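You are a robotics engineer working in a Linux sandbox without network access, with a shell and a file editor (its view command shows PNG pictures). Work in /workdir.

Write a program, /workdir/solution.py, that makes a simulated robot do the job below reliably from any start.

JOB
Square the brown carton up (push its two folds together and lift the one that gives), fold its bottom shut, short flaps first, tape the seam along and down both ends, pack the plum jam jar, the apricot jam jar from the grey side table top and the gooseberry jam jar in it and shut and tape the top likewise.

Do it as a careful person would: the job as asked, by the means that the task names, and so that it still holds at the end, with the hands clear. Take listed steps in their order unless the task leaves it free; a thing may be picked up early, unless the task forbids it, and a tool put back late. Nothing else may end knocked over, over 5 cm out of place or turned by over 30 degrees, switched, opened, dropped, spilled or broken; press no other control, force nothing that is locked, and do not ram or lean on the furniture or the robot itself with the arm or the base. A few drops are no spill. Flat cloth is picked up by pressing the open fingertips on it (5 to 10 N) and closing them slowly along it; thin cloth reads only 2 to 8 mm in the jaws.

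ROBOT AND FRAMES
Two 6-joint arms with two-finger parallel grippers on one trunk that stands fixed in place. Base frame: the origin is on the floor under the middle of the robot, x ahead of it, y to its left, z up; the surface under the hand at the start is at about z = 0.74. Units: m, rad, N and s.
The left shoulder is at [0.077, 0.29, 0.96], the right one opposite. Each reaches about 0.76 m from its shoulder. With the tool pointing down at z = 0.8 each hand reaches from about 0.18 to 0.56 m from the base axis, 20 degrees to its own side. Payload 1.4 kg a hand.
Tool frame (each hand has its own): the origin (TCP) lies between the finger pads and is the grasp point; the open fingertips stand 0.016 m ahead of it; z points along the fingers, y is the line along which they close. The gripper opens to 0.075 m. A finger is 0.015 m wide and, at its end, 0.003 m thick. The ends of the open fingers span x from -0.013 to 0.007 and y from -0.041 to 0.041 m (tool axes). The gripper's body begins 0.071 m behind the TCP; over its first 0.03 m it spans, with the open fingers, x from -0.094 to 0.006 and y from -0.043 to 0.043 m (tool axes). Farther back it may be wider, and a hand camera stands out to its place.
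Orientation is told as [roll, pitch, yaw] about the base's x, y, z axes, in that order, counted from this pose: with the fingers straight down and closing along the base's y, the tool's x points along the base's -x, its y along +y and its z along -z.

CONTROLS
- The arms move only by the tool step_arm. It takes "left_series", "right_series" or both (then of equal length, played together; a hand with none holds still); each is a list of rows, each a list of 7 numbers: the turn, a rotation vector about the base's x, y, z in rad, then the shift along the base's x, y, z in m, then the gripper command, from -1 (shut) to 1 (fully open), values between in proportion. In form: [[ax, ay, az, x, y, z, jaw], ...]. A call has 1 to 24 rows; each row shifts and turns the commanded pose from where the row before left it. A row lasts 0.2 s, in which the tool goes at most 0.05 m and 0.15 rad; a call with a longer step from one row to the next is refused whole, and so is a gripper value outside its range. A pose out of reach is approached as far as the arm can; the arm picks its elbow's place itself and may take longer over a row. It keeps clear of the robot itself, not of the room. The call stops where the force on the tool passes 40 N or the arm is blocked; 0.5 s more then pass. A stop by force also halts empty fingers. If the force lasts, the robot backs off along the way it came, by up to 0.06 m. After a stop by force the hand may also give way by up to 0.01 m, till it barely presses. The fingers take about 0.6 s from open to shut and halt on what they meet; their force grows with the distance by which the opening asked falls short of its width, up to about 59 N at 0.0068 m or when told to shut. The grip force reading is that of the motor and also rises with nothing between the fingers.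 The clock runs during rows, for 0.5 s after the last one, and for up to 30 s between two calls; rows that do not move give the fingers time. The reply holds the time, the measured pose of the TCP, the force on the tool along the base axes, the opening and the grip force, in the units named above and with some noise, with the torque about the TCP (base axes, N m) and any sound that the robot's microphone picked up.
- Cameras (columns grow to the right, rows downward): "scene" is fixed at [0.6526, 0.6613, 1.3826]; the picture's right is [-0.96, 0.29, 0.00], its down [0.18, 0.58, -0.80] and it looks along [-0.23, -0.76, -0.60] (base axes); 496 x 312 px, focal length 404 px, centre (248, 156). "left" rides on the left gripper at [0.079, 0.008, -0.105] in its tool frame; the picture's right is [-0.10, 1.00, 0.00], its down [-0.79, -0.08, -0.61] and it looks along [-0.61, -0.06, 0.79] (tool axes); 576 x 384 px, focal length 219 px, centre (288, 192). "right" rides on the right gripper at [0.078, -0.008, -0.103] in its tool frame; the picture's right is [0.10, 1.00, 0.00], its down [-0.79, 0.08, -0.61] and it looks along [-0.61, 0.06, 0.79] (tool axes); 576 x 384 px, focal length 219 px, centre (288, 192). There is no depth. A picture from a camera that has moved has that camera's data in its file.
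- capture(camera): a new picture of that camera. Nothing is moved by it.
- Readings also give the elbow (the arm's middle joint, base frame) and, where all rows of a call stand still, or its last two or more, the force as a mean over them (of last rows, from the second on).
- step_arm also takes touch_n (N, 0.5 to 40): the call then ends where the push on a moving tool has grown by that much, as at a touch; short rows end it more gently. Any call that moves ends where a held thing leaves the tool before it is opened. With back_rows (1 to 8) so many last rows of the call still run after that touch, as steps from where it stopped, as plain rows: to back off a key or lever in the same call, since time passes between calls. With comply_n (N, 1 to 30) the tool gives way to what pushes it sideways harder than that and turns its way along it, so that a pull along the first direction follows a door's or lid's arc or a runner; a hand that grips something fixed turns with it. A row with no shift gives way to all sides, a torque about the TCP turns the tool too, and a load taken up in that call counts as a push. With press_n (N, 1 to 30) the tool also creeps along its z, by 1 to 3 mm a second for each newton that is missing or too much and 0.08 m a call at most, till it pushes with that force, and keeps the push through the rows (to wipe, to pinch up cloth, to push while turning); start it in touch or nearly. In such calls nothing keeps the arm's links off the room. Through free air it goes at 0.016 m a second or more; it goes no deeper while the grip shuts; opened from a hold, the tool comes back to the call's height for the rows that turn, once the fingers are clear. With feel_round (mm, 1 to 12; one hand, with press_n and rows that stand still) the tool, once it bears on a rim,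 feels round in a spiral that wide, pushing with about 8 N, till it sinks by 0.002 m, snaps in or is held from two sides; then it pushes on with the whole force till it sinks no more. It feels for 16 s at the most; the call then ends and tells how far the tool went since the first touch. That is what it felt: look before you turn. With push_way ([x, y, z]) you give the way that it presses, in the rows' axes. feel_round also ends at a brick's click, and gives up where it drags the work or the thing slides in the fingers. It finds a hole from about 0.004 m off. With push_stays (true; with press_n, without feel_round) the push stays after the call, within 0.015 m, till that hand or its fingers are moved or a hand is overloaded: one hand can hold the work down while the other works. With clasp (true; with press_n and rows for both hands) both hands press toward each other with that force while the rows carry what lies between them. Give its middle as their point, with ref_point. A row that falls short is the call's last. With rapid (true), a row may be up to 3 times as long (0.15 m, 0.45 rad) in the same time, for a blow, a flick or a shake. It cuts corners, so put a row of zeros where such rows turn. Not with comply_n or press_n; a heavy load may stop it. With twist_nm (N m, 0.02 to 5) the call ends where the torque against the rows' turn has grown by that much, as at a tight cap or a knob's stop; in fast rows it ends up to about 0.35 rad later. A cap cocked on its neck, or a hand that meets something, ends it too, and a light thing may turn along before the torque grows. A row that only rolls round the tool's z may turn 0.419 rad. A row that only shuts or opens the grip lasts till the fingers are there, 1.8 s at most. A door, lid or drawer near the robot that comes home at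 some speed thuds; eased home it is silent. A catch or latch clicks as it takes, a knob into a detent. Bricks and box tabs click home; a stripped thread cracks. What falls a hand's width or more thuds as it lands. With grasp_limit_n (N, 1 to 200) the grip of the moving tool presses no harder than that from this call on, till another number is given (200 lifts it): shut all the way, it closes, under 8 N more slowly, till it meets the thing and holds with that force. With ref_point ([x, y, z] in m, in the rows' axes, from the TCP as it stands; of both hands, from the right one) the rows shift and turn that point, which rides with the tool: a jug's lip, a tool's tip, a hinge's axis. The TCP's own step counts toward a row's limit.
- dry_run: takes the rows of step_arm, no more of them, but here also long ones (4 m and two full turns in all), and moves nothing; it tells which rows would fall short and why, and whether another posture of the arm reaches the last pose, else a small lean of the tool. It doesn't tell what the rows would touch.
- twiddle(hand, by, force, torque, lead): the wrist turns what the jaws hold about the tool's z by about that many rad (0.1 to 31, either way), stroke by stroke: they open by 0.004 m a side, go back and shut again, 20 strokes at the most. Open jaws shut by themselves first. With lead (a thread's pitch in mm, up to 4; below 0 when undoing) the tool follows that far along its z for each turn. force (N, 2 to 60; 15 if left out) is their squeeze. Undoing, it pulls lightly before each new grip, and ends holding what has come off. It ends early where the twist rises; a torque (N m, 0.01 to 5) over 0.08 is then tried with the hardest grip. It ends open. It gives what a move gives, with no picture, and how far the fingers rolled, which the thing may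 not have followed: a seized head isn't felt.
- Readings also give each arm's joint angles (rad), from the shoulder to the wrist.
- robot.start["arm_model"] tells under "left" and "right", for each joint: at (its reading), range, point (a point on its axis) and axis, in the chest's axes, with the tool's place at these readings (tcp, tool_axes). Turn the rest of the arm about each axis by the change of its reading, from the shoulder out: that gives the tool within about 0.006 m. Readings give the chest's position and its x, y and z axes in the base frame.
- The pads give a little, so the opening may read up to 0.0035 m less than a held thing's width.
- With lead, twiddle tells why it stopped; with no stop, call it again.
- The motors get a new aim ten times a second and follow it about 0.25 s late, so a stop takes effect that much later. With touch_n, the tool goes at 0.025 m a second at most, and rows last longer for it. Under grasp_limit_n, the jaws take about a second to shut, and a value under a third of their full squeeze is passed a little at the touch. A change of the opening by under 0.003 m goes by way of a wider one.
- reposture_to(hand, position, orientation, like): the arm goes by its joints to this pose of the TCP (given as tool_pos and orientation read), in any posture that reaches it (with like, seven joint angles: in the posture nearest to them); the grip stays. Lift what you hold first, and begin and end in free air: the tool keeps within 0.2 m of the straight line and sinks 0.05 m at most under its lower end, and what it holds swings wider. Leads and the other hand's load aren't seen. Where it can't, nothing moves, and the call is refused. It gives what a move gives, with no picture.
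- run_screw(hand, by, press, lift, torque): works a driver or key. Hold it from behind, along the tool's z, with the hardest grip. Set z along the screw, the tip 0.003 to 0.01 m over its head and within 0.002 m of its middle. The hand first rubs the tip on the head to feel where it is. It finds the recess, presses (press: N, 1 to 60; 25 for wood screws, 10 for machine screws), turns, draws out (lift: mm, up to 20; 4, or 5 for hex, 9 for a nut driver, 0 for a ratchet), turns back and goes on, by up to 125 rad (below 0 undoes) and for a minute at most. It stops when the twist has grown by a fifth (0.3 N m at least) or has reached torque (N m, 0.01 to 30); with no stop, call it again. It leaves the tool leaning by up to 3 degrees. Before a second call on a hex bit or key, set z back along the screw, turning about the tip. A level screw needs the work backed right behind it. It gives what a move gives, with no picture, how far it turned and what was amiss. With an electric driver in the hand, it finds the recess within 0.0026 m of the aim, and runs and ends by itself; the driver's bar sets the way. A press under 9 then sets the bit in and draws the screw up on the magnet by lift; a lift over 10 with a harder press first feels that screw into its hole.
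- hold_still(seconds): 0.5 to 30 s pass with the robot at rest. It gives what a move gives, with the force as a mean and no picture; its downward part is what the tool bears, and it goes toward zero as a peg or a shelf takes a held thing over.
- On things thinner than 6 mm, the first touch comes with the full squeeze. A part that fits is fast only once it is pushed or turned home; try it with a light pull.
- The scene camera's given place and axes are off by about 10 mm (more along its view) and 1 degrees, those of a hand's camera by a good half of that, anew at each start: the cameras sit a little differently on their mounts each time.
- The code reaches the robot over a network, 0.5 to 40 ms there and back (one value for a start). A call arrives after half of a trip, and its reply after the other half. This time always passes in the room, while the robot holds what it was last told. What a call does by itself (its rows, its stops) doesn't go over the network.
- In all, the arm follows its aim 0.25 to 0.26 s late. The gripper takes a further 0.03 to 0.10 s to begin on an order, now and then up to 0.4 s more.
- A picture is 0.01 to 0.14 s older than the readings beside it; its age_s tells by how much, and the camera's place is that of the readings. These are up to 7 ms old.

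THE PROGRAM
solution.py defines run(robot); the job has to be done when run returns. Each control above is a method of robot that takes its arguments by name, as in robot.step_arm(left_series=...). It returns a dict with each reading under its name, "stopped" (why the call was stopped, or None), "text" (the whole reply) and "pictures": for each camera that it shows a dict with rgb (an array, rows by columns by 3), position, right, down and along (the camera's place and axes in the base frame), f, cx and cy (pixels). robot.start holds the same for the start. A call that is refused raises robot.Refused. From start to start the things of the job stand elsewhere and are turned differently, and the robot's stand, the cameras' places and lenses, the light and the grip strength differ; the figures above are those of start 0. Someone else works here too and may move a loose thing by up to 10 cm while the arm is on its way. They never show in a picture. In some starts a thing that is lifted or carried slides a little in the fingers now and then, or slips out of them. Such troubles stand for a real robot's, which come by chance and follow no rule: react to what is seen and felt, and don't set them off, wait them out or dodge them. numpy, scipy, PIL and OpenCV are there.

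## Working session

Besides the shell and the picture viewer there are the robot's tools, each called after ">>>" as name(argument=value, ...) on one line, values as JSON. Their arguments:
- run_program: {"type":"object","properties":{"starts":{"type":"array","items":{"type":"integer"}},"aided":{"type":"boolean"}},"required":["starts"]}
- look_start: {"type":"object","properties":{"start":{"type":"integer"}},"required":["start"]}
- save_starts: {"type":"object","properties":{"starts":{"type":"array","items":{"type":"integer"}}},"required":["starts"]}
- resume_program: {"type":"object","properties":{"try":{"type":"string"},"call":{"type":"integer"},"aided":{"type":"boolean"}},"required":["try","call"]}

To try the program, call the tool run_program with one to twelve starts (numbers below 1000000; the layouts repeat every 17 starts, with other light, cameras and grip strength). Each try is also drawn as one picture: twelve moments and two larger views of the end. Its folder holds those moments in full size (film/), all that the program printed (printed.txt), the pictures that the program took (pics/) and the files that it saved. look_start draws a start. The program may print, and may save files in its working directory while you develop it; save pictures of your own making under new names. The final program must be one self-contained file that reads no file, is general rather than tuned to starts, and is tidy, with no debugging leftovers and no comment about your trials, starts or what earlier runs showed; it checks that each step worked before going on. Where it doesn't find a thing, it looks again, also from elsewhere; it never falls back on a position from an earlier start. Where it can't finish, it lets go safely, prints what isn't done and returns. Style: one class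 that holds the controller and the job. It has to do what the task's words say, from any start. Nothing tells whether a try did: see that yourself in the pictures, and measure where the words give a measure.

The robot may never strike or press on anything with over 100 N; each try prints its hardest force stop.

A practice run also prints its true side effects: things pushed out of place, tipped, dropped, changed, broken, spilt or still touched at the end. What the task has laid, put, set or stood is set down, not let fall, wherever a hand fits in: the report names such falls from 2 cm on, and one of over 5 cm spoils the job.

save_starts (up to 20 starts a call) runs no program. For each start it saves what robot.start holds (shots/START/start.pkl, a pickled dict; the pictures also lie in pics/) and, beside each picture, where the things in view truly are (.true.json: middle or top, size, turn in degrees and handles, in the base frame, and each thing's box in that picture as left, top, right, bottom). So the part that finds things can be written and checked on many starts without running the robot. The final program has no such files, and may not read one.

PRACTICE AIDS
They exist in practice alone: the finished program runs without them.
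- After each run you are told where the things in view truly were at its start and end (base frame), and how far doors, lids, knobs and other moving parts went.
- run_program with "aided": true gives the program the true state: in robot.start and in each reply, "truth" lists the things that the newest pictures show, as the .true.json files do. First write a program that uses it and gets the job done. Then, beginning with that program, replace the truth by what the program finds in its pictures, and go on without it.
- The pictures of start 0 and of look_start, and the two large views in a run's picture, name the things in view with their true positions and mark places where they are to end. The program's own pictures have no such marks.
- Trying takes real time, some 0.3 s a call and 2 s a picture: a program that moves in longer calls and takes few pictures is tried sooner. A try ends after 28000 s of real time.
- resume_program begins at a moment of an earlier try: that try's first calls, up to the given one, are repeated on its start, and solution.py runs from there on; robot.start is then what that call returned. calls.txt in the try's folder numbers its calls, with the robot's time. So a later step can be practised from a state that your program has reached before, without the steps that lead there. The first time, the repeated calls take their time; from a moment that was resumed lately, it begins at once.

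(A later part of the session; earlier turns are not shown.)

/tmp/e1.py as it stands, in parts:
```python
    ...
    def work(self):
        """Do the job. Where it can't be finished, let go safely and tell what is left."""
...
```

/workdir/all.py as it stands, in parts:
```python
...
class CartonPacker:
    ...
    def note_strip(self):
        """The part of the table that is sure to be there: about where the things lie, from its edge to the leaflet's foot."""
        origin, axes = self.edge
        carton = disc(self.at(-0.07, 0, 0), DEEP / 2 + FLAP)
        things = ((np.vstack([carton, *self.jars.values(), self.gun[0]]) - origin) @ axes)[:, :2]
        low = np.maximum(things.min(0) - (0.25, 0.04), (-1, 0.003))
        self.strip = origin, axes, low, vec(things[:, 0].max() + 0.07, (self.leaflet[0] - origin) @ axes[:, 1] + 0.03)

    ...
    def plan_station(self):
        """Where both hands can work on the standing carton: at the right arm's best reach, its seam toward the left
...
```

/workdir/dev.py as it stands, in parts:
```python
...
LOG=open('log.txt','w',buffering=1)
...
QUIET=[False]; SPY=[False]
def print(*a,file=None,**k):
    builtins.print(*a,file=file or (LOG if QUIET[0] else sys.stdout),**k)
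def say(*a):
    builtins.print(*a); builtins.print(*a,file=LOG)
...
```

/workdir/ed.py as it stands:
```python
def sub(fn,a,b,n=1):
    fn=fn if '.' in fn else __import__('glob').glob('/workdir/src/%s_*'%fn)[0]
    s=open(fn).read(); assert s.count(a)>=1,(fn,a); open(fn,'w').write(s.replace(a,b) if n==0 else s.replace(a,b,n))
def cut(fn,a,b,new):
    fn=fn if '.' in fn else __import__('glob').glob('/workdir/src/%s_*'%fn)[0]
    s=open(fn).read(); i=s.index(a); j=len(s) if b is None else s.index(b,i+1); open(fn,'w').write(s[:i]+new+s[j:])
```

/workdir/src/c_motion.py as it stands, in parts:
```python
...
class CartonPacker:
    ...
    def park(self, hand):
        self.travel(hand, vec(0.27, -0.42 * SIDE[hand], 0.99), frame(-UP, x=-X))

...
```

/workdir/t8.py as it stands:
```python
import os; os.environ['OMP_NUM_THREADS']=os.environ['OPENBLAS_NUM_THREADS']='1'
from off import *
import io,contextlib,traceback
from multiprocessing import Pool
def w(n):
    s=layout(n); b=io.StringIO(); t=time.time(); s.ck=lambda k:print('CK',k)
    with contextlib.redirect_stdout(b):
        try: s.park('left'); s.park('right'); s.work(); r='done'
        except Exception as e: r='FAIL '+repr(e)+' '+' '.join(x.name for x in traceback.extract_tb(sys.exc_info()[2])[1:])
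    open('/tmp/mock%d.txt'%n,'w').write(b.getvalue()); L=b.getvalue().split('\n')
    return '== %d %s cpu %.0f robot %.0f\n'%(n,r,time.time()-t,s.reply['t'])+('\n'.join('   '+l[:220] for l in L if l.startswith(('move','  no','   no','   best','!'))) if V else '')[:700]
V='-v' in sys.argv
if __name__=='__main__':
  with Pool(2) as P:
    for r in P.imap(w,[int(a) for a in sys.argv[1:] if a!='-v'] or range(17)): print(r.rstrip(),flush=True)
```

```bash
cd /workdir; python3 - <<'E'
from ed import *
sub('dev.py',"    builtins.print(*a,file=file or (LOG if QUIET[0] else sys.stdout),**k)","    builtins.print(*a,file=file or (LOG if QUIET[0] else sys.stdout),**k)\n    if QUIET[0] and str(a[0]).startswith(('Done','Stopped','The hands')): builtins.print(str(a[0])[:110])")
sub('t8.py',"try: s.park('left'); s.park('right'); s.work(); r='done'","try: s.park('left'); s.park('right'); s.first=1; s.note_strip(); s.plan_station(); s.work(); r=[l for l in b.getvalue().split('\\n') if l.startswith(('Done','Stop'))][0][:90]")
E
cat off.py | head -60; timeout 550 python3 t8.py -v 0 2 16 13
```

```text
from dev import *
import dev
class Mock:
    """Ideal kinematic robot."""
    class Refused(Exception): pass
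    def __init__(s,start):
        s.start=start; s.r={k:v for k,v in start.items() if k not in ('truth',)}; s.r.update(text='',stopped=None); s.log=[]
        s.P={h:(np.array(start[h+'_tool_pos'],float),Rotation.from_euler('xyz',start[h+'_orientation']).as_matrix()@np.diag([-1.,1,-1])) for h in HANDS}
    def step_arm(s,**k):
        s.r=dict(s.r)
        for h in HANDS:
            rows=k.get(h+'_series',[])
            for row in rows:
                p,R=s.P[h]; s.P[h]=(p+row[3:6],turn(np.array(row[:3]))@R); s.r[h+'_width']=(row[6]+1)*0.0375
            if rows: n=len(rows)
            s.r[h+'_tool_pos']=s.P[h][0]; s.r[h+'_orientation']=Rotation.from_matrix(s.P[h][1]@np.diag([-1.,1,-1])).as_euler('xyz')
        s.r['t']+=0.2*n+0.5; s.r['text']='heard: rip'
        return s.r
    def hold_still(s,seconds): s.r['t']+=seconds; return s.r
def load(run,call):
    fn=glob.glob('/workdir/runs/%s*/ck_%d_*.pkl'%(run,call))[0]
    d,n,T,rp=pickle.load(open(fn,'rb'))
    s=Dev.__new__(Dev); s.jars={}; s.heard=set(); s.lens={h:dict(name=h,f=219.,centre=vec(288,192)) for h in HANDS}; s.__dict__.update(d); st={'t':float(fn.split('_')[-1][:-4]),'text':''}
    for h in HANDS:
        p,R=s.sent[h]; st[h+'_tool_pos']=p; st[h+'_orientation']=Rotation.from_matrix(R@np.diag([-1.,1,-1])).as_euler('xyz'); st[h+'_width']=(s.jaw[h]+1)*0.0375
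    s.robot=Spy(Mock(st)); s.robot.T=T; s.robot.n=n; s.reply=st; s.obstacles={}; s.rebuild()
    stub(s)
    return s
def stub(s):
    s.command=lambda h,q,push:chain(h,q)[:2]; s.spot_gun=s.spot_carton=s.spot_jar=lambda *a:True; s.confirm=lambda *a:None
    W={'take_jar':0.05,'take_gun':0.022,'carry_carton':0.003,'carton':0.003,'gun':0.022}
    s.width=lambda h:W.get(s.held[h]['name'],0.05) if s.held[h] else W.get(sys._getframe(1).f_code.co_name,0.0) if s.jaw[h]==-1 else s.reply[h+'_width']
    s.look=lambda h:{'name':h,'place':s.pose(h)[0]+s.pose(h)[1]@s.mount[h][0] if h in HANDS else np.zeros(3)}; globals()['votes']=dev.votes=lambda *a:np.zeros(1)
    s.spy=lambda *a:None; s.truth_carton=lambda:None; s.state=lambda:None; s.show=lambda *a,**k:None; s.ck=lambda n:None; s.settle=lambda *a,**k:None; s.gunstate=lambda:None; s.peek=lambda *a:None; Taper.rep=lambda *a:None
def truth(n):
    T={}
    for c in ('left','right','scene'):
        for t in json.load(open(f'/workdir/shots/{n}/pics/000_{c}.true.json'))['things']: T[t['name'].replace('brown carton ','')]=t
    if n==2: T['carton leaflet']={'centre':[0.683,0.099,0.873],'yaw':-85}
    return T
EDGE=[.394,.385,.316,.382,.36,.368,.324,.39,.385,.39,.39,.342,.345,.41,.384,.40,.315]
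def layout(n):
    st=pickle.load(open(f'/workdir/shots/{n}/start.pkl','rb')); st.pop('truth',None)
    s=Dev(Mock(st)); s.robot.T=truth(n); s.robot.seen=list(s.robot.T); s.truth_obstacles(); s.robot.seen=[]; A=turn(UP*np.radians(-89 if n==2 else -135)); s.note_edge(s.leaflet[0]-EDGE[n]*s.leaflet[1][:,1]+A[:,0]*{0:-.48,3:-.465,4:-.44,5:-.46,6:-.46,10:-.465,11:-.415,16:-.48}.get(n,-.43),A); s.origin,s.axes=s.truth_flat(); stub(s); return s
def teleport(s):
    def travel(hand,p,R,jaw=None,ignore=()):
        q=s.posture(hand,p,R)
        if joint_margin(q)<0: raise Unfinished('travel goal out of reach '+sys._getframe(1).f_code.co_name)
        s.play({hand:[q]},None if jaw is None else {hand:jaw})
    s.travel=travel
    def send(goals):
        r=dict(s.reply)
        for h in HANDS:
            s.sent[h]=p,R=goals[h][-1]; r[h+'_tool_pos']=p; r[h+'_orientation']=Rotation.from_matrix(R@np.diag([-1.,1,-1])).as_euler('xyz'); r[h+'_width']=(s.jaw[h]+1)*0.0375
        s.reply=r
    s.send=send; s.command=lambda h,q,push:chain(h,q)[:2]; s.robot.hold_still=lambda **k:None
def stand(s,spot,yaw,end='bottom'):
    y=UP*(1 if end=='top' else -1); x=heading(yaw); s.axes=np.column_stack([x,y,-np.cross(x,y)]); s.opening=np.radians(88); s.origin=np.zeros(3); s.origin=vec(*spot[:2],TABLE+DEEP/2+(0.002 if end=='top' else FLAP))-s.middle()
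    s.flaps={(w,'bottom'):np.pi/2 for w in WALLS} if end=='top' else {}
== 0 Done: the carton holds 3 jars and is taped at both ends. cpu 37 robot 952
   move gooseberry right (0.9, 0.04, 0) (0.657,-0.061,0.740) (0.671,-0.002,0.740) L (-0.30,-0.15,0.00)
   move apricot left (0.7, 0.04, 0) (0.568,0.063,0.740) (0.583,0.086,0.740) L (-0.30,-0.28,0.00)
   move plum left (0.9, 0.04, 0) (0.693,0.174,0.740) (0.353,-0.285,0.740) L (0.12,-0.18,0.00)
   move apricot left (0.9, 0.04, 0) (0.583,0.086,0.740) (0.353,-0.285,0.740) L (0.12,-0.18,0.00)
   move gooseberry right (0.9, 0.04, 0) (0.671,-0.002,0.740) (0.424,-0.321,0.740) L (0.10,-0.10,0.00)
== 2 Done: the carton holds 3 jars and is taped at both ends. cpu 34 robot 911
   move plum left (0.0, 0.045, 0) (0.383,0.275,0.740) (0.386,0.313,0.740) L (-0.24,-0.18,0.00)
   move plum left (0.4, 0.043, 0) (0.386,0.313,0.740) (0.315,0.087,0.740) L (-0.02,-0.27,0.00)
   move apricot left (0.4, 0.043, 0) (0.593,0.385,0.740) (0.315,0.087,0.740) L (-0.02,-0.27,0.00)
   move gooseberry left (0.4, 0.043, 0) (0.340,0.402,0.740) (0.315,0.087,0.740) L (-0.02,-0.27,0.00)
== 16 Done: the carton holds 3 jars and is taped at both ends. cpu 40 robot 957
   move plum right (0.9, 0.04, 0) (0.561,-0.167,0.740) (0.677,-0.055,0.740) L (-0.42,-0.12,0.00)
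   move gooseberry right (0.9, 0.04, 0) (0.557,-0.038,0.740) (0.606,0.015,0.740) L (-0.43,-0.22,0.00)
   move plum right (0.9, 0.04, 0) (0.677,-0.055,0.740) (0.394,-0.373,0.740) L (0.01,-0.12,0.00)
   move apricot right (1.15, 0.055, 0.005) (0.782,-0.210,0.740) (0.394,-0.373,0.740) L (0.01,-0.12,0.00)
   move gooseberry right (0.7, 0.04, 0) (0.606,0.015,0.740) (0.359,-0.338,0.740) L (0.00,-0.17,0.00)
== 13 Done: the carton holds 3 jars and is taped at both ends. cpu 44 robot 952
   move apricot right (0.9, 0.04, 0) (0.651,-0.068,0.740) (0.678,-0.044,0.740) L (-0.43,-0.22,0.00)
   move plum right (0.9, 0.04, 0) (0.520,-0.158,0.740) (0.607,0.027,0.740) L (-0.43,-0.32,0.00)
   move plum right (0.9, 0.04, 0) (0.607,0.027,0.740) (0.395,-0.362,0.740) L (0.00,-0.19,0.00)
   move apricot right (0.9, 0.04, 0) (0.678,-0.044,0.740) (0.465,-0.398,0.740) L (-0.03,-0.12,0.00)
   move gooseberry right (1.15, 0.055, 0.005) (0.761,-0.177,0.740) (0.465,-0.398,0.740) L (-0.03,-0.12,0.00)
```

>>> run_program(starts=[7,8,9,14,15,0,1,5,10,13,16,2], aided=true)

```text
start 7: the program ran to its end; ended at 1468 s after 799 calls; force stops 0; side effects: none; picture: runs/076_start7/film.png
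truly, at the start (base frame, m): brown carton middle [0.357, -0.159, 0.742], turned -135.0 degrees; plum jam jar middle [0.462, -0.049, 0.771], turned 95.0 degrees; brown carton inside top [0.327, -0.129, 0.813], turned -135.0 degrees; apricot jam jar middle [0.545, 0.088, 0.771], turned -56.0 degrees; gooseberry jam jar middle [0.664, -0.063, 0.771], turned 29.0 degrees; brown carton back wall middle [0.258, -0.258, 0.751], turned to 178.0 degrees (shut 90.0, open 0.0); brown carton back top flap middle [0.317, -0.317, 0.751], turned to 0.0 degrees (shut 90.0, open 0.0); brown carton left wall middle [0.378, -0.138, 0.748], turned to 2.0 degrees (shut 90.0, open 0.0); brown carton front top flap middle [0.416, -0.218, 0.742], turned to 0.0 degrees (shut 90.0, open 0.0); brown carton left top flap middle [0.435, -0.194, 0.748], turned to 0.0 degrees (shut 90.0, open 0.0); brown carton back bottom flap middle [0.199, -0.199, 0.751], turned to 0.0 degrees (shut 90.0, open 0.0); brown carton front bottom flap middle [0.298, -0.1, 0.742], turned to 0.0 degrees (shut 90.0, open 0.0); brown carton left bottom flap middle [0.322, -0.081, 0.748], turned to 0.0 degrees (shut 90.0, open 0.0); carton leaflet middle [0.526, -0.427, 0.873], turned -135.0 degrees; red tape gun middle [0.166, -0.475, 0.769], turned -39.0 degrees
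truly, at the end (base frame, m): brown carton middle [0.599, -0.125, 0.844], turned -116.0 degrees; plum jam jar middle [0.636, 0.107, 0.771], turned 118.0 degrees; apricot jam jar middle [0.535, 0.143, 0.771], turned -50.0 degrees; gooseberry jam jar middle [0.651, -0.016, 0.771], turned 34.0 degrees; red tape gun middle [0.155, -0.516, 0.769], turned -6.0 degrees; carton leaflet middle [0.535, -0.44, 0.873], turned -139.0 degrees; brown carton back top flap middle [0.461, -0.216, 0.843], turned to 1.4 degrees (shut 90.0, open 0.0); brown carton back wall middle [0.536, -0.254, 0.843], turned to 92.6 degrees (shut 90.0, open 0.0); brown carton right top flap middle [0.494, -0.158, 0.945], turned to 0.0 degrees (shut 90.0, open 0.0); light switch rocker middle [0.554, -0.554, 1.193], turned to 7.0 degrees (shut -7.0, open 7.0); brown carton right wall middle [0.566, -0.194, 0.945], turned to 87.4 degrees (shut 90.0, open 0.0); brown carton right bottom flap middle [0.605, -0.213, 0.91], turned to 90.1 degrees (shut 90.0, open 0.0); brown carton left top flap middle [0.498, -0.15, 0.742], turned to 1.1 degrees (shut 90.0, open 0.0)
truly, parts that move: brown carton back wall turns from 90 (shut) to 0 (open) degrees: 178 at the start, 45 to 178 on the way, 92.6 at the end; brown carton back top flap turns from 90 (shut) to 0 (open) degrees: 0 at the start, -0.8 to 6.5 on the way, 1.4 at the end; brown carton left wall turns from 90 (shut) to 0 (open) degrees: 2 at the start, 2 to 135 on the way, 87.4 at the end; brown carton front top flap turns from 90 (shut) to 0 (open) degrees: 0 at the start, -1.3 to 6.9 on the way, 1.4 at the end; brown carton left top flap turns from 90 (shut) to 0 (open) degrees: 0 at the start, 0 to 1.3 on the way, 1.1 at the end; brown carton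 back bottom flap turns from 90 (shut) to 0 (open) degrees: 0 at the start, -5.8 to 90.4 on the way, 90.1 at the end; brown carton front bottom flap turns from 90 (shut) to 0 (open) degrees: 0 at the start, -0.1 to 90.4 on the way, 90.3 at the end; brown carton left bottom flap turns from 90 (shut) to 0 (open) degrees: 0 at the start, 0 to 154.7 on the way, 91.2 at the end
Stopped: the fingers missed the flap. Not done: turning the carton over, packing the plum jam jar, packing the
found:74 gun:93 placed:158 opened:210 squared:210 standing:231 short:261 overfolded:306 long:342 half:363 edge:370 down:376 laid:388 
!394 the tape does not lie as it should @check_tape<shut_and_tape
 overfolded:409 long:445 half:465 edge:472 down:477 laid:489 
!495 the tape does not lie as it should @check_tape<shut_and_tape
 overfolded:510 long:548 half:572 edge:579 down:586 laid:598 
!604 the tape does not lie as it should @check_tape<shut_and_tape
 overfolded:619 long:655 half:678 edge:685 down:691 laid:704 taped:711 
!740 the fingers missed the flap @carry_carton<stand_at_station
 
!760 the fingers missed the flap @carry_carton<stand_at_station
 
!776 the fingers missed the flap @carry_carton<stand_at_station
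 
!792 the fingers missed the flap @carry_carton<stand_at_station
 cpu 111

start 8: the program ran to its end; ended at 737 s after 444 calls; force stops 0; side effects: none; picture: runs/076_start8/film.png
truly, at the start (base frame, m): brown carton middle [0.428, -0.23, 0.742], turned -135.0 degrees; plum jam jar middle [0.544, -0.103, 0.771], turned -46.0 degrees; brown carton inside top [0.398, -0.2, 0.813], turned -135.0 degrees; apricot jam jar middle [0.622, -0.168, 0.771], turned 146.0 degrees; gooseberry jam jar middle [0.511, 0.038, 0.771], turned -129.0 degrees; brown carton back bottom flap middle [0.27, -0.269, 0.751], turned to 0.0 degrees (shut 90.0, open 0.0); brown carton back wall middle [0.329, -0.329, 0.751], turned to 178.0 degrees (shut 90.0, open 0.0); brown carton front bottom flap middle [0.369, -0.171, 0.742], turned to 0.0 degrees (shut 90.0, open 0.0); brown carton left bottom flap middle [0.393, -0.152, 0.748], turned to 0.0 degrees (shut 90.0, open 0.0); brown carton left wall middle [0.449, -0.209, 0.748], turned to 2.0 degrees (shut 90.0, open 0.0); brown carton back top flap middle [0.388, -0.388, 0.751], turned to 0.0 degrees (shut 90.0, open 0.0); brown carton front top flap middle [0.487, -0.289, 0.742], turned to 0.0 degrees (shut 90.0, open 0.0); brown carton left top flap middle [0.506, -0.265, 0.748], turned to 0.0 degrees (shut 90.0, open 0.0); dish cloth middle [0.628, 0.459, 0.915], its own corners [[0.589, 0.464, 0.901], [0.59, 0.39, 0.903], [0.731, 0.415, 0.901], [0.598, 0.585, 0.901]], 39% lying open; red tape gun middle [0.237, -0.546, 0.769], turned -39.0 degrees; carton leaflet middle [0.597, -0.498, 0.873], turned -135.0 degrees
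truly, at the end (base frame, m): brown carton middle [0.484, -0.084, 0.859], turned 143.0 degrees; plum jam jar middle [0.711, -0.077, 0.771], turned -50.0 degrees; brown carton inside top [0.441, -0.141, 0.901], turned 143.0 degrees; apricot jam jar middle [0.66, 0.011, 0.771], turned 144.0 degrees; gooseberry jam jar middle [0.586, 0.079, 0.771], turned -113.0 degrees; brown carton back bottom flap middle [0.397, -0.189, 0.942], turned to 11.3 degrees (shut 90.0, open 0.0); red tape gun middle [0.206, -0.573, 0.769], turned 2.0 degrees; brown carton back wall middle [0.393, -0.195, 0.859], turned to 92.8 degrees (shut 90.0, open 0.0); brown carton back top flap middle [0.393, -0.194, 0.775], turned to 1.2 degrees (shut 90.0, open 0.0); brown carton left bottom flap middle [0.492, -0.178, 0.902], turned to 92.7 degrees (shut 90.0, open 0.0); brown carton right bottom flap middle [0.384, -0.101, 0.901], turned to 93.9 degrees (shut 90.0, open 0.0); brown carton left wall middle [0.52, -0.2, 0.859], turned to 87.2 degrees (shut 90.0, open 0.0); carton leaflet middle [0.597, -0.498, 0.873], turned -135.0 degrees; brown carton right wall middle [0.357, -0.078, 0.859], turned to 87.2 degrees (shut 90.0, open 0.0); brown carton left top flap middle [0.52, -0.2, 0.779], turned to 0.0 degrees (shut 90.0, open 0.0); brown carton front bottom flap middle [0.483, -0.085, 0.943], turned to 1.4 degrees (shut 90.0, open 0.0)
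truly, parts that move: brown carton back bottom flap turns from 90 (shut) to 0 (open) degrees: 0 at the start, -6.3 to 25.3 on the way, 11.3 at the end; brown carton back wall turns from 90 (shut) to 0 (open) degrees: 178 at the start, 45.6 to 178 on the way, 92.8 at the end; brown carton front bottom flap turns from 90 (shut) to 0 (open) degrees: 0 at the start, -2 to 14 on the way, 1.4 at the end; brown carton left bottom flap turns from 90 (shut) to 0 (open) degrees: 0 at the start, 0 to 154.1 on the way, 92.7 at the end; brown carton left wall turns from 90 (shut) to 0 (open) degrees: 2 at the start, 2 to 134.4 on the way, 87.2 at the end; brown carton back top flap turns from 90 (shut) to 0 (open) degrees: 0 at the start, 0 to 2.1 on the way, 1.2 at the end; brown carton front top flap turns from 90 (shut) to 0 (open) degrees: 0 at the start, -0.6 to 1.4 on the way, -0.6 at the end; brown carton left top flap turns from 90 (shut) to 0 (open) degrees: 0 at the start, 0 to 0 on the way, 0 at the end
Stopped: a flap does not give. Not done: shutting and taping the bottom, turning the carton over, packing the 
found:72 gun:91 placed:154 opened:207 squared:207 standing:228 
!250 a flap does not give @strokes<fold_short<shut_and_tape
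 
!287 a flap does not give @strokes<fold_short<shut_and_tape
 
!320 a flap does not give @strokes<fold_short<shut_and_tape
 short:367 overfolded:412 
!435 a flap does not give @strokes<fold_long<shut_and_tape
 cpu 53

start 9: the program ran to its end; ended at 822 s after 498 calls; force stops 0; side effects: none; picture: runs/076_start9/film.png
truly, at the start (base frame, m): brown carton middle [0.463, -0.194, 0.742], turned -135.0 degrees; plum jam jar middle [0.6, -0.095, 0.771], turned 144.0 degrees; brown carton inside top [0.433, -0.165, 0.813], turned -135.0 degrees; apricot jam jar middle [0.771, -0.179, 0.771], turned 136.0 degrees; gooseberry jam jar middle [0.723, -0.094, 0.771], turned -141.0 degrees; brown carton back wall middle [0.364, -0.293, 0.751], turned to 178.0 degrees (shut 90.0, open 0.0); brown carton back top flap middle [0.424, -0.353, 0.751], turned to 0.0 degrees (shut 90.0, open 0.0); brown carton back bottom flap middle [0.305, -0.234, 0.751], turned to 0.0 degrees (shut 90.0, open 0.0); brown carton right bottom flap middle [0.286, -0.258, 0.744], turned to -0.0 degrees (shut 90.0, open 0.0); brown carton front top flap middle [0.522, -0.254, 0.742], turned to 0.0 degrees (shut 90.0, open 0.0); brown carton left wall middle [0.484, -0.173, 0.748], turned to 2.0 degrees (shut 90.0, open 0.0); brown carton front bottom flap middle [0.404, -0.135, 0.742], turned to 0.0 degrees (shut 90.0, open 0.0); red tape gun middle [0.272, -0.511, 0.769], turned -39.0 degrees; brown carton left top flap middle [0.541, -0.23, 0.748], turned to 0.0 degrees (shut 90.0, open 0.0); brown carton left bottom flap middle [0.428, -0.117, 0.748], turned to 0.0 degrees (shut 90.0, open 0.0); carton leaflet middle [0.632, -0.462, 0.873], turned -135.0 degrees
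truly, at the end (base frame, m): brown carton middle [0.391, -0.152, 0.859], turned 165.0 degrees; plum jam jar middle [0.574, 0.053, 0.771], turned 157.0 degrees; brown carton inside top [0.372, -0.222, 0.901], turned 165.0 degrees; apricot jam jar middle [0.647, -0.015, 0.771], turned 152.0 degrees; gooseberry jam jar middle [0.723, -0.094, 0.771], turned -141.0 degrees; brown carton back bottom flap middle [0.356, -0.262, 0.929], turned to 52.6 degrees (shut 90.0, open 0.0); brown carton back wall middle [0.348, -0.289, 0.859], turned to 92.2 degrees (shut 90.0, open 0.0); brown carton right bottom flap middle [0.305, -0.204, 0.901], turned to 93.2 degrees (shut 90.0, open 0.0); red tape gun middle [0.255, -0.555, 0.769], turned 10.0 degrees; brown carton right wall middle [0.271, -0.194, 0.859], turned to 87.8 degrees (shut 90.0, open 0.0); brown carton left bottom flap middle [0.434, -0.237, 0.904], turned to 88.1 degrees (shut 90.0, open 0.0); brown carton back top flap middle [0.348, -0.289, 0.775], turned to 1.0 degrees (shut 90.0, open 0.0); brown carton front bottom flap middle [0.385, -0.174, 0.935], turned to 39.6 degrees (shut 90.0, open 0.0); brown carton left wall middle [0.468, -0.248, 0.859], turned to 87.8 degrees (shut 90.0, open 0.0); brown carton right top flap middle [0.272, -0.194, 0.779], turned to -0.0 degrees (shut 90.0, open 0.0); brown carton left top flap middle [0.468, -0.248, 0.779], turned to -0.0 degrees (shut 90.0, open 0.0)
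truly, parts that move: brown carton back wall turns from 90 (shut) to 0 (open) degrees: 178 at the start, 46.1 to 178 on the way, 92.2 at the end; brown carton back top flap turns from 90 (shut) to 0 (open) degrees: 0 at the start, -0.1 to 2.9 on the way, 1 at the end; brown carton back bottom flap turns from 90 (shut) to 0 (open) degrees: 0 at the start, -6.7 to 90.3 on the way, 52.6 at the end; brown carton right bottom flap turns from 90 (shut) to 0 (open) degrees: -0 at the start, -0 to 154.4 on the way, 93.2 at the end; brown carton front top flap turns from 90 (shut) to 0 (open) degrees: 0 at the start, -6.6 to 5.1 on the way, -1.4 at the end; brown carton left wall turns from 90 (shut) to 0 (open) degrees: 2 at the start, 2 to 133.9 on the way, 87.8 at the end; brown carton front bottom flap turns from 90 (shut) to 0 (open) degrees: 0 at the start, -0.1 to 83.2 on the way, 39.6 at the end; brown carton left top flap turns from 90 (shut) to 0 (open) degrees: 0 at the start, 0 to 0 on the way, -0 at the end
Stopped: a flap does not give. Not done: shutting and taping the bottom, turning the carton over, packing the 
found:70 gun:116 
!121 the apricot jar has been moved @take_jar<move_jar
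 placed:162 opened:215 squared:215 standing:236 short:264 
!307 a move was cut short: stopped in row 14 (right hand): the arm was bloc @travel<look_at<seek<refind_gun<ready_gun
 overfolded:319 
!349 a move was cut short: stopped in row 4 (left hand): the arm was blocke @fold_long<shut_and_tape
 overfolded:364 
!396 a flap does not give @strokes<fold_long<shut_and_tape
 overfolded:412 
!442 a flap does not give @strokes<fold_long<shut_and_tape
 overfolded:458 
!489 a flap does not give @strokes<fold_long<shut_and_tape
 cpu 59

start 14: the program ran to its end; ended at 1255 s after 712 calls; force stops 0; side effects: none; picture: runs/076_start14/film.png
truly, at the start (base frame, m): brown carton middle [0.428, -0.23, 0.742], turned -135.0 degrees; plum jam jar middle [0.648, 0.025, 0.771], turned -31.0 degrees; brown carton inside top [0.398, -0.2, 0.813], turned -135.0 degrees; apricot jam jar middle [0.463, -0.077, 0.771], turned 134.0 degrees; gooseberry jam jar middle [0.737, -0.074, 0.771], turned -44.0 degrees; brown carton back wall middle [0.329, -0.329, 0.751], turned to 178.0 degrees (shut 90.0, open 0.0); brown carton back bottom flap middle [0.27, -0.269, 0.751], turned to 0.0 degrees (shut 90.0, open 0.0); brown carton right bottom flap middle [0.251, -0.294, 0.744], turned to -0.0 degrees (shut 90.0, open 0.0); brown carton back top flap middle [0.388, -0.388, 0.751], turned to 0.0 degrees (shut 90.0, open 0.0); brown carton front bottom flap middle [0.369, -0.171, 0.742], turned to 0.0 degrees (shut 90.0, open 0.0); brown carton left wall middle [0.449, -0.209, 0.748], turned to 2.0 degrees (shut 90.0, open 0.0); brown carton left bottom flap middle [0.393, -0.152, 0.748], turned to 0.0 degrees (shut 90.0, open 0.0); brown carton front top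 flap middle [0.487, -0.289, 0.742], turned to 0.0 degrees (shut 90.0, open 0.0); brown carton left top flap middle [0.506, -0.265, 0.748], turned to 0.0 degrees (shut 90.0, open 0.0); red tape gun middle [0.237, -0.546, 0.769], turned -39.0 degrees; carton leaflet middle [0.597, -0.498, 0.873], turned -135.0 degrees
truly, at the end (base frame, m): brown carton middle [0.507, -0.072, 0.79], turned -45.0 degrees; gooseberry jam jar middle [0.398, -0.127, 0.778], turned -6.0 degrees; red tape gun middle [0.215, -0.575, 0.769], turned 1.0 degrees; brown carton back top flap middle [0.412, -0.175, 0.874], turned to 5.0 degrees (shut 90.0, open 0.0); brown carton back wall middle [0.41, -0.178, 0.79], turned to 92.7 degrees (shut 90.0, open 0.0); brown carton right top flap middle [0.504, -0.173, 0.834], turned to 90.2 degrees (shut 90.0, open 0.0); carton leaflet middle [0.597, -0.498, 0.873], turned -135.0 degrees; brown carton right wall middle [0.53, -0.197, 0.79], turned to 87.3 degrees (shut 90.0, open 0.0); brown carton left top flap middle [0.407, -0.072, 0.856], turned to 52.6 degrees (shut 90.0, open 0.0); brown carton right bottom flap middle [0.504, -0.173, 0.746], turned to 89.9 degrees (shut 90.0, open 0.0); brown carton front top flap middle [0.507, -0.072, 0.874], turned to 1.0 degrees (shut 90.0, open 0.0); brown carton left wall middle [0.386, -0.053, 0.79], turned to 87.3 degrees (shut 90.0, open 0.0); brown carton left bottom flap middle [0.413, -0.077, 0.745], turned to 89.7 degrees (shut 90.0, open 0.0)
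truly, parts that move: brown carton back wall turns from 90 (shut) to 0 (open) degrees: 178 at the start, 45.3 to 178 on the way, 92.7 at the end; brown carton back bottom flap turns from 90 (shut) to 0 (open) degrees: 0 at the start, -6.6 to 90.4 on the way, 90 at the end; brown carton right bottom flap turns from 90 (shut) to 0 (open) degrees: -0 at the start, -0 to 153.4 on the way, 89.9 at the end; brown carton back top flap turns from 90 (shut) to 0 (open) degrees: 0 at the start, -1.5 to 19.6 on the way, 5 at the end; brown carton front bottom flap turns from 90 (shut) to 0 (open) degrees: 0 at the start, -0.1 to 90.4 on the way, 90 at the end; brown carton left wall turns from 90 (shut) to 0 (open) degrees: 2 at the start, 2 to 134.7 on the way, 87.3 at the end; brown carton left bottom flap turns from 90 (shut) to 0 (open) degrees: 0 at the start, -0.1 to 151.9 on the way, 89.7 at the end; brown carton front top flap turns from 90 (shut) to 0 (open) degrees: 0 at the start, -2.6 to 3.4 on the way, 1 at the end
Stopped: a flap does not give. Not done: shutting and taping the top.
found:70 gun:89 placed:123 opened:177 squared:177 standing:198 short:229 overfolded:274 long:311 half:335 edge:342 down:348 laid:360 taped:368 flipped:409 plum:444 apricot:460 gooseberry:497 packed:504 short:534 overfolded:560 
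!592 a flap does not give @strokes<fold_long<shut_and_tape
 overfolded:607 
!627 a flap does not give @strokes<fold_long<shut_and_tape
 
!673 a flap does not give @strokes<fold_short<shut_and_tape
 
!702 a flap does not give @strokes<fold_short<shut_and_tape
 cpu 76

start 15: the program ran to its end; ended at 1937 s after 1065 calls; force stops 0; side effects: none; picture: runs/076_start15/film.png
truly, at the start (base frame, m): plum jam jar middle [0.575, -0.079, 0.771], turned -46.0 degrees; brown carton inside top [0.402, -0.109, 0.813], turned -141.0 degrees; apricot jam jar middle [0.416, 0.033, 0.772], turned 118.0 degrees; gooseberry jam jar middle [0.627, -0.14, 0.771], turned 169.0 degrees; brown carton back top flap middle [0.372, -0.294, 0.751], turned to 0.0 degrees (shut 90.0, open 0.0); carton leaflet middle [0.526, -0.427, 0.873], turned -135.0 degrees; brown carton back wall middle [0.319, -0.229, 0.751], turned to 178.0 degrees (shut 90.0, open 0.0); brown carton front top flap middle [0.481, -0.207, 0.742], turned to 0.0 degrees (shut 90.0, open 0.0); brown carton left top flap middle [0.502, -0.185, 0.748], turned to 0.0 degrees (shut 90.0, open 0.0); brown carton left wall middle [0.452, -0.122, 0.748], turned to 2.0 degrees (shut 90.0, open 0.0); brown carton back bottom flap middle [0.267, -0.164, 0.751], turned to 0.0 degrees (shut 90.0, open 0.0); dish cloth middle [0.558, 0.529, 0.915], its own corners [[0.519, 0.535, 0.901], [0.519, 0.461, 0.903], [0.66, 0.486, 0.901], [0.527, 0.655, 0.901]], 39% lying open; brown carton front bottom flap middle [0.375, -0.076, 0.742], turned to -0.0 degrees (shut 90.0, open 0.0); brown carton left bottom flap middle [0.401, -0.06, 0.748], turned to 0.0 degrees (shut 90.0, open 0.0); red tape gun middle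 [0.139, -0.442, 0.769], turned -50.0 degrees
truly, at the end (base frame, m): brown carton middle [0.376, -0.137, 0.79], turned 140.0 degrees; red tape gun middle [0.17, -0.534, 0.769], turned -15.0 degrees; carton leaflet middle [0.532, -0.431, 0.873], turned -134.0 degrees; brown carton front top flap middle [0.399, -0.109, 0.838], turned to 90.3 degrees (shut 90.0, open 0.0); brown carton left top flap middle [0.469, -0.123, 0.833], turned to 92.2 degrees (shut 90.0, open 0.0); brown carton left wall middle [0.498, -0.144, 0.79], turned to 87.2 degrees (shut 90.0, open 0.0); brown carton right top flap middle [0.369, -0.036, 0.834], turned to 90.0 degrees (shut 90.0, open 0.0); brown carton back top flap middle [0.44, -0.05, 0.838], turned to 90.3 degrees (shut 90.0, open 0.0)
truly, parts that move: brown carton back top flap turns from 90 (shut) to 0 (open) degrees: 0 at the start, -1.4 to 90.4 on the way, 90.3 at the end; brown carton back wall turns from 90 (shut) to 0 (open) degrees: 178 at the start, 45 to 178 on the way, 92.8 at the end; brown carton front top flap turns from 90 (shut) to 0 (open) degrees: 0 at the start, -0.7 to 90.4 on the way, 90.3 at the end; brown carton left top flap turns from 90 (shut) to 0 (open) degrees: 0 at the start, 0 to 152.5 on the way, 92.2 at the end; brown carton left wall turns from 90 (shut) to 0 (open) degrees: 2 at the start, 2 to 135 on the way, 87.2 at the end; brown carton back bottom flap turns from 90 (shut) to 0 (open) degrees: 0 at the start, -1.5 to 90.5 on the way, 90 at the end; brown carton front bottom flap turns from 90 (shut) to 0 (open) degrees: -0 at the start, -0.4 to 90.4 on the way, 90 at the end; brown carton left bottom flap turns from 90 (shut) to 0 (open) degrees: 0 at the start, 0 to 154.4 on the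 way, 89.7 at the end
Done: the carton holds 3 jars and is taped at both ends.
found:78 gun:99 placed:164 opened:216 squared:216 standing:236 short:267 overfolded:314 long:352 half:373 edge:380 down:385 laid:397 
!403 the tape does not lie as it should @check_tape<shut_and_tape
 overfolded:418 long:455 half:479 edge:486 down:493 laid:505 
!511 the tape does not lie as it should @check_tape<shut_and_tape
 overfolded:526 long:562 half:581 edge:588 down:595 laid:607 taped:614 flipped:653 plum:695 apricot:732 gooseberry:772 packed:779 short:809 overfolded:834 long:899 half:919 edge:926 down:933 laid:945 
!951 the tape does not lie as it should @check_tape<shut_and_tape
 overfolded:966 long:1002 half:1024 edge:1031 down:1040 laid:1052 taped:1060 cpu 119

start 0: the program ran to its end; ended at 1310 s after 718 calls; force stops 0; side effects: none; picture: runs/076_start0/film.png
truly, at the start (base frame, m): brown carton middle [0.425, -0.12, 0.742], turned -135.0 degrees; plum jam jar middle [0.693, 0.174, 0.771], turned -81.0 degrees; brown carton inside top [0.395, -0.09, 0.813], turned -135.0 degrees; apricot jam jar middle [0.568, 0.063, 0.771], turned 64.0 degrees; gooseberry jam jar middle [0.657, -0.061, 0.771], turned 150.0 degrees; brown carton back bottom flap middle [0.267, -0.159, 0.751], turned to 0.0 degrees (shut 90.0, open 0.0); brown carton back wall middle [0.326, -0.218, 0.751], turned to 178.0 degrees (shut 90.0, open 0.0); brown carton front bottom flap middle [0.366, -0.06, 0.742], turned to 0.0 degrees (shut 90.0, open 0.0); brown carton left bottom flap middle [0.39, -0.042, 0.748], turned to 0.0 degrees (shut 90.0, open 0.0); brown carton left wall middle [0.446, -0.099, 0.748], turned to 2.0 degrees (shut 90.0, open 0.0); brown carton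 back top flap middle [0.385, -0.278, 0.751], turned to 0.0 degrees (shut 90.0, open 0.0); brown carton front top flap middle [0.484, -0.179, 0.742], turned to 0.0 degrees (shut 90.0, open 0.0); brown carton left top flap middle [0.503, -0.155, 0.748], turned to 0.0 degrees (shut 90.0, open 0.0); red tape gun middle [0.247, -0.416, 0.769], turned -40.0 degrees; carton leaflet middle [0.632, -0.392, 0.873], turned -135.0 degrees
truly, at the end (base frame, m): brown carton middle [0.386, -0.15, 0.79], turned 138.0 degrees; red tape gun middle [0.219, -0.451, 0.769], turned 28.0 degrees; brown carton front top flap middle [0.41, -0.123, 0.838], turned to 90.1 degrees (shut 90.0, open 0.0); brown carton left top flap middle [0.48, -0.139, 0.834], turned to 90.3 degrees (shut 90.0, open 0.0); carton leaflet middle [0.632, -0.392, 0.873], turned -135.0 degrees; brown carton left wall middle [0.507, -0.162, 0.79], turned to 87.2 degrees (shut 90.0, open 0.0); brown carton right top flap middle [0.383, -0.049, 0.834], turned to 89.8 degrees (shut 90.0, open 0.0); brown carton back top flap middle [0.453, -0.065, 0.838], turned to 90.1 degrees (shut 90.0, open 0.0)
truly, parts that move: brown carton back bottom flap turns from 90 (shut) to 0 (open) degrees: 0 at the start, -5.4 to 90.4 on the way, 90 at the end; brown carton back wall turns from 90 (shut) to 0 (open) degrees: 178 at the start, 46.7 to 178 on the way, 92.8 at the end; brown carton front bottom flap turns from 90 (shut) to 0 (open) degrees: 0 at the start, -3.2 to 90.4 on the way, 90 at the end; brown carton left bottom flap turns from 90 (shut) to 0 (open) degrees: 0 at the start, 0 to 151.4 on the way, 89.7 at the end; brown carton left wall turns from 90 (shut) to 0 (open) degrees: 2 at the start, 2 to 133.3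 on the way, 87.2 at the end; brown carton back top flap turns from 90 (shut) to 0 (open) degrees: 0 at the start, -2 to 90.1 on the way, 90.1 at the end; brown carton front top flap turns from 90 (shut) to 0 (open) degrees: 0 at the start, -1.4 to 90.4 on the way, 90.1 at the end; brown carton left top flap turns from 90 (shut) to 0 (open) degrees: 0 at the start, -0.4 to 149.2 on the way, 90.3 at the end
Done: the carton holds 3 jars and is taped at both ends.
found:69 gun:89 placed:137 opened:190 squared:190 standing:210 short:241 overfolded:284 long:318 half:337 edge:344 down:350 laid:362 taped:369 flipped:407 plum:452 apricot:490 gooseberry:525 packed:532 short:563 overfolded:585 long:658 half:676 edge:683 down:689 laid:701 taped:714 cpu 82

start 1: the program ran to its end; ended at 1531 s after 925 calls; force stops 0; side effects: none; picture: runs/076_start1/film.png
truly, at the start (base frame, m): brown carton middle [0.44, -0.166, 0.742], turned -133.0 degrees; plum jam jar middle [0.668, -0.147, 0.771], turned -155.0 degrees; brown carton inside top [0.409, -0.138, 0.813], turned -133.0 degrees; apricot jam jar middle [0.592, -0.074, 0.771], turned -177.0 degrees; gooseberry jam jar middle [0.632, -0.249, 0.771], turned 168.0 degrees; brown carton back wall middle [0.344, -0.269, 0.751], turned to 178.0 degrees (shut 90.0, open 0.0); brown carton back bottom flap middle [0.283, -0.212, 0.751], turned to 0.0 degrees (shut 90.0, open 0.0); brown carton right bottom flap middle [0.265, -0.236, 0.744], turned to -0.0 degrees (shut 90.0, open 0.0); brown carton back top flap middle [0.406, -0.326, 0.751], turned to 0.0 degrees (shut 90.0, open 0.0); brown carton front bottom flap middle [0.378, -0.109, 0.742], turned to 0.0 degrees (shut 90.0, open 0.0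); brown carton left bottom flap middle [0.402, -0.09, 0.748], turned to 0.0 degrees (shut 90.0, open 0.0); brown carton left wall middle [0.46, -0.144, 0.748], turned to 2.0 degrees (shut 90.0, open 0.0); brown carton front top flap middle [0.501, -0.224, 0.742], turned to 0.0 degrees (shut 90.0, open 0.0); red tape gun middle [0.233, -0.456, 0.769], turned -39.0 degrees; brown carton left top flap middle [0.519, -0.199, 0.748], turned to 0.0 degrees (shut 90.0, open 0.0); carton leaflet middle [0.632, -0.462, 0.873], turned -135.0 degrees
truly, at the end (base frame, m): brown carton middle [0.401, -0.183, 0.79], turned 133.0 degrees; plum jam jar middle [0.418, -0.075, 0.778], turned -147.0 degrees; brown carton inside top [0.453, -0.134, 0.748], turned 133.0 degrees; apricot jam jar middle [0.456, -0.127, 0.775], turned 134.0 degrees; gooseberry jam jar middle [0.39, -0.13, 0.778], turned -126.0 degrees; red tape gun middle [0.278, -0.404, 0.769], turned 101.0 degrees; brown carton front top flap middle [0.401, -0.183, 0.874], turned to 1.2 degrees (shut 90.0, open 0.0); brown carton left top flap middle [0.518, -0.204, 0.87], turned to 4.7 degrees (shut 90.0, open 0.0); brown carton left wall middle [0.521, -0.206, 0.79], turned to 87.3 degrees (shut 90.0, open 0.0); brown carton front bottom flap middle [0.427, -0.159, 0.742], turned to 90.0 degrees (shut 90.0, open 0.0); brown carton right top flap middle [0.382, -0.058, 0.87], turned to 1.3 degrees (shut 90.0, open 0.0); carton leaflet middle [0.642, -0.467, 0.873], turned -132.0 degrees; brown carton left bottom flap middle [0.495, -0.181, 0.747], turned to 92.0 degrees (shut 90.0, open 0.0); brown carton back top flap middle [0.501, -0.081, 0.874], turned to 0.0 degrees (shut 90.0, open 0.0); brown carton right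 wall middle [0.382, -0.057, 0.79], turned to 87.3 degrees (shut 90.0, open 0.0); brown carton right bottom flap middle [0.407, -0.082, 0.745], turned to 89.7 degrees (shut 90.0, open 0.0)
truly, parts that move: brown carton back wall turns from 90 (shut) to 0 (open) degrees: 178 at the start, 45 to 178 on the way, 92.7 at the end; brown carton back bottom flap turns from 90 (shut) to 0 (open) degrees: 0 at the start, -4.6 to 90.4 on the way, 90 at the end; brown carton right bottom flap turns from 90 (shut) to 0 (open) degrees: -0 at the start, -0 to 150.7 on the way, 89.7 at the end; brown carton back top flap turns from 90 (shut) to 0 (open) degrees: 0 at the start, -2.5 to 7 on the way, 0 at the end; brown carton front bottom flap turns from 90 (shut) to 0 (open) degrees: 0 at the start, -0.1 to 90.5 on the way, 90 at the end; brown carton left bottom flap turns from 90 (shut) to 0 (open) degrees: 0 at the start, 0 to 155 on the way, 92 at the end; brown carton left wall turns from 90 (shut) to 0 (open) degrees: 2 at the start, 2 to 135 on the way, 87.3 at the end; brown carton front top flap turns from 90 (shut) to 0 (open) degrees: 0 at the start, -1.3 to 3.6 on the way, 1.2 at the end
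Stopped: a flap does not give. Not done: shutting and taping the top.
found:72 gun:92 
!104 the gooseberry slipped out of the fingers @travel<move_jar
 placed:201 opened:253 squared:253 standing:274 short:305 
!348 a move was cut short: stopped in row 14 (right hand): the arm was bloc @travel<look_at<seek<refind_gun<ready_gun
 overfolded:360 long:398 
!407 the gun slipped out of the fingers @travel<tape_seam<shut_and_tape
 overfolded:440 long:477 half:494 edge:501 down:508 laid:520 
!526 the tape does not lie as it should @check_tape<shut_and_tape
 overfolded:541 long:577 half:595 edge:602 down:609 laid:621 taped:628 flipped:668 plum:707 apricot:753 gooseberry:787 packed:794 
!818 a flap does not give @strokes<fold_short<shut_and_tape
 
!849 a flap does not give @strokes<fold_short<shut_and_tape
 
!884 a flap does not give @strokes<fold_short<shut_and_tape
 
!915 a flap does not give @strokes<fold_short<shut_and_tape
 cpu 93

start 5: the program ran to its end; ended at 1375 s after 816 calls; force stops 0; side effects: none; picture: runs/076_start5/film.png
truly, at the start (base frame, m): brown carton middle [0.315, -0.321, 0.742], turned -133.0 degrees; plum jam jar middle [0.542, -0.253, 0.771], turned -81.0 degrees; brown carton inside top [0.284, -0.292, 0.813], turned -133.0 degrees; apricot jam jar middle [0.47, -0.18, 0.771], turned -118.0 degrees; gooseberry jam jar middle [0.606, -0.074, 0.771], turned -56.0 degrees; brown carton left wall middle [0.335, -0.299, 0.748], turned to 2.0 degrees (shut 90.0, open 0.0); brown carton left top flap middle [0.393, -0.354, 0.748], turned to 0.0 degrees (shut 90.0, open 0.0); brown carton front top flap middle [0.376, -0.379, 0.742], turned to 0.0 degrees (shut 90.0, open 0.0); brown carton back wall middle [0.219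, -0.423, 0.751], turned to 178.0 degrees (shut 90.0, open 0.0); brown carton left bottom flap middle [0.277, -0.245, 0.748], turned to 0.0 degrees (shut 90.0, open 0.0); brown carton front bottom flap middle [0.254, -0.264, 0.742], turned to 0.0 degrees (shut 90.0, open 0.0); brown carton back top flap middle [0.28, -0.481, 0.751], turned to 0.0 degrees (shut 90.0, open 0.0); brown carton back bottom flap middle [0.158, -0.366, 0.751], turned to 0.0 degrees (shut 90.0, open 0.0); carton leaflet middle [0.508, -0.559, 0.873], turned -134.0 degrees; red tape gun middle [0.11, -0.567, 0.769], turned -39.0 degrees
truly, at the end (base frame, m): brown carton middle [0.386, -0.187, 0.79], turned 132.0 degrees; apricot jam jar middle [0.444, -0.127, 0.775], turned 178.0 degrees; brown carton front top flap middle [0.389, -0.184, 0.874], turned to 6.4 degrees (shut 90.0, open 0.0); carton leaflet middle [0.508, -0.559, 0.873], turned -134.0 degrees; red tape gun middle [0.159, -0.679, 0.769], turned -5.0 degrees; brown carton left top flap middle [0.48, -0.187, 0.834], turned to 90.9 degrees (shut 90.0, open 0.0); brown carton left wall middle [0.505, -0.212, 0.79], turned to 87.3 degrees (shut 90.0, open 0.0); brown carton right top flap middle [0.391, -0.084, 0.849], turned to 65.6 degrees (shut 90.0, open 0.0); brown carton left bottom flap middle [0.48, -0.187, 0.746], turned to 90.3 degrees (shut 90.0, open 0.0); brown carton back top flap middle [0.487, -0.086, 0.874], turned to 1.0 degrees (shut 90.0, open 0.0); brown carton right wall middle [0.368, -0.061, 0.79], turned to 87.3 degrees (shut 90.0, open 0.0); brown carton right bottom flap middle [0.393, -0.086, 0.745], turned to 89.7 degrees (shut 90.0, open 0.0)
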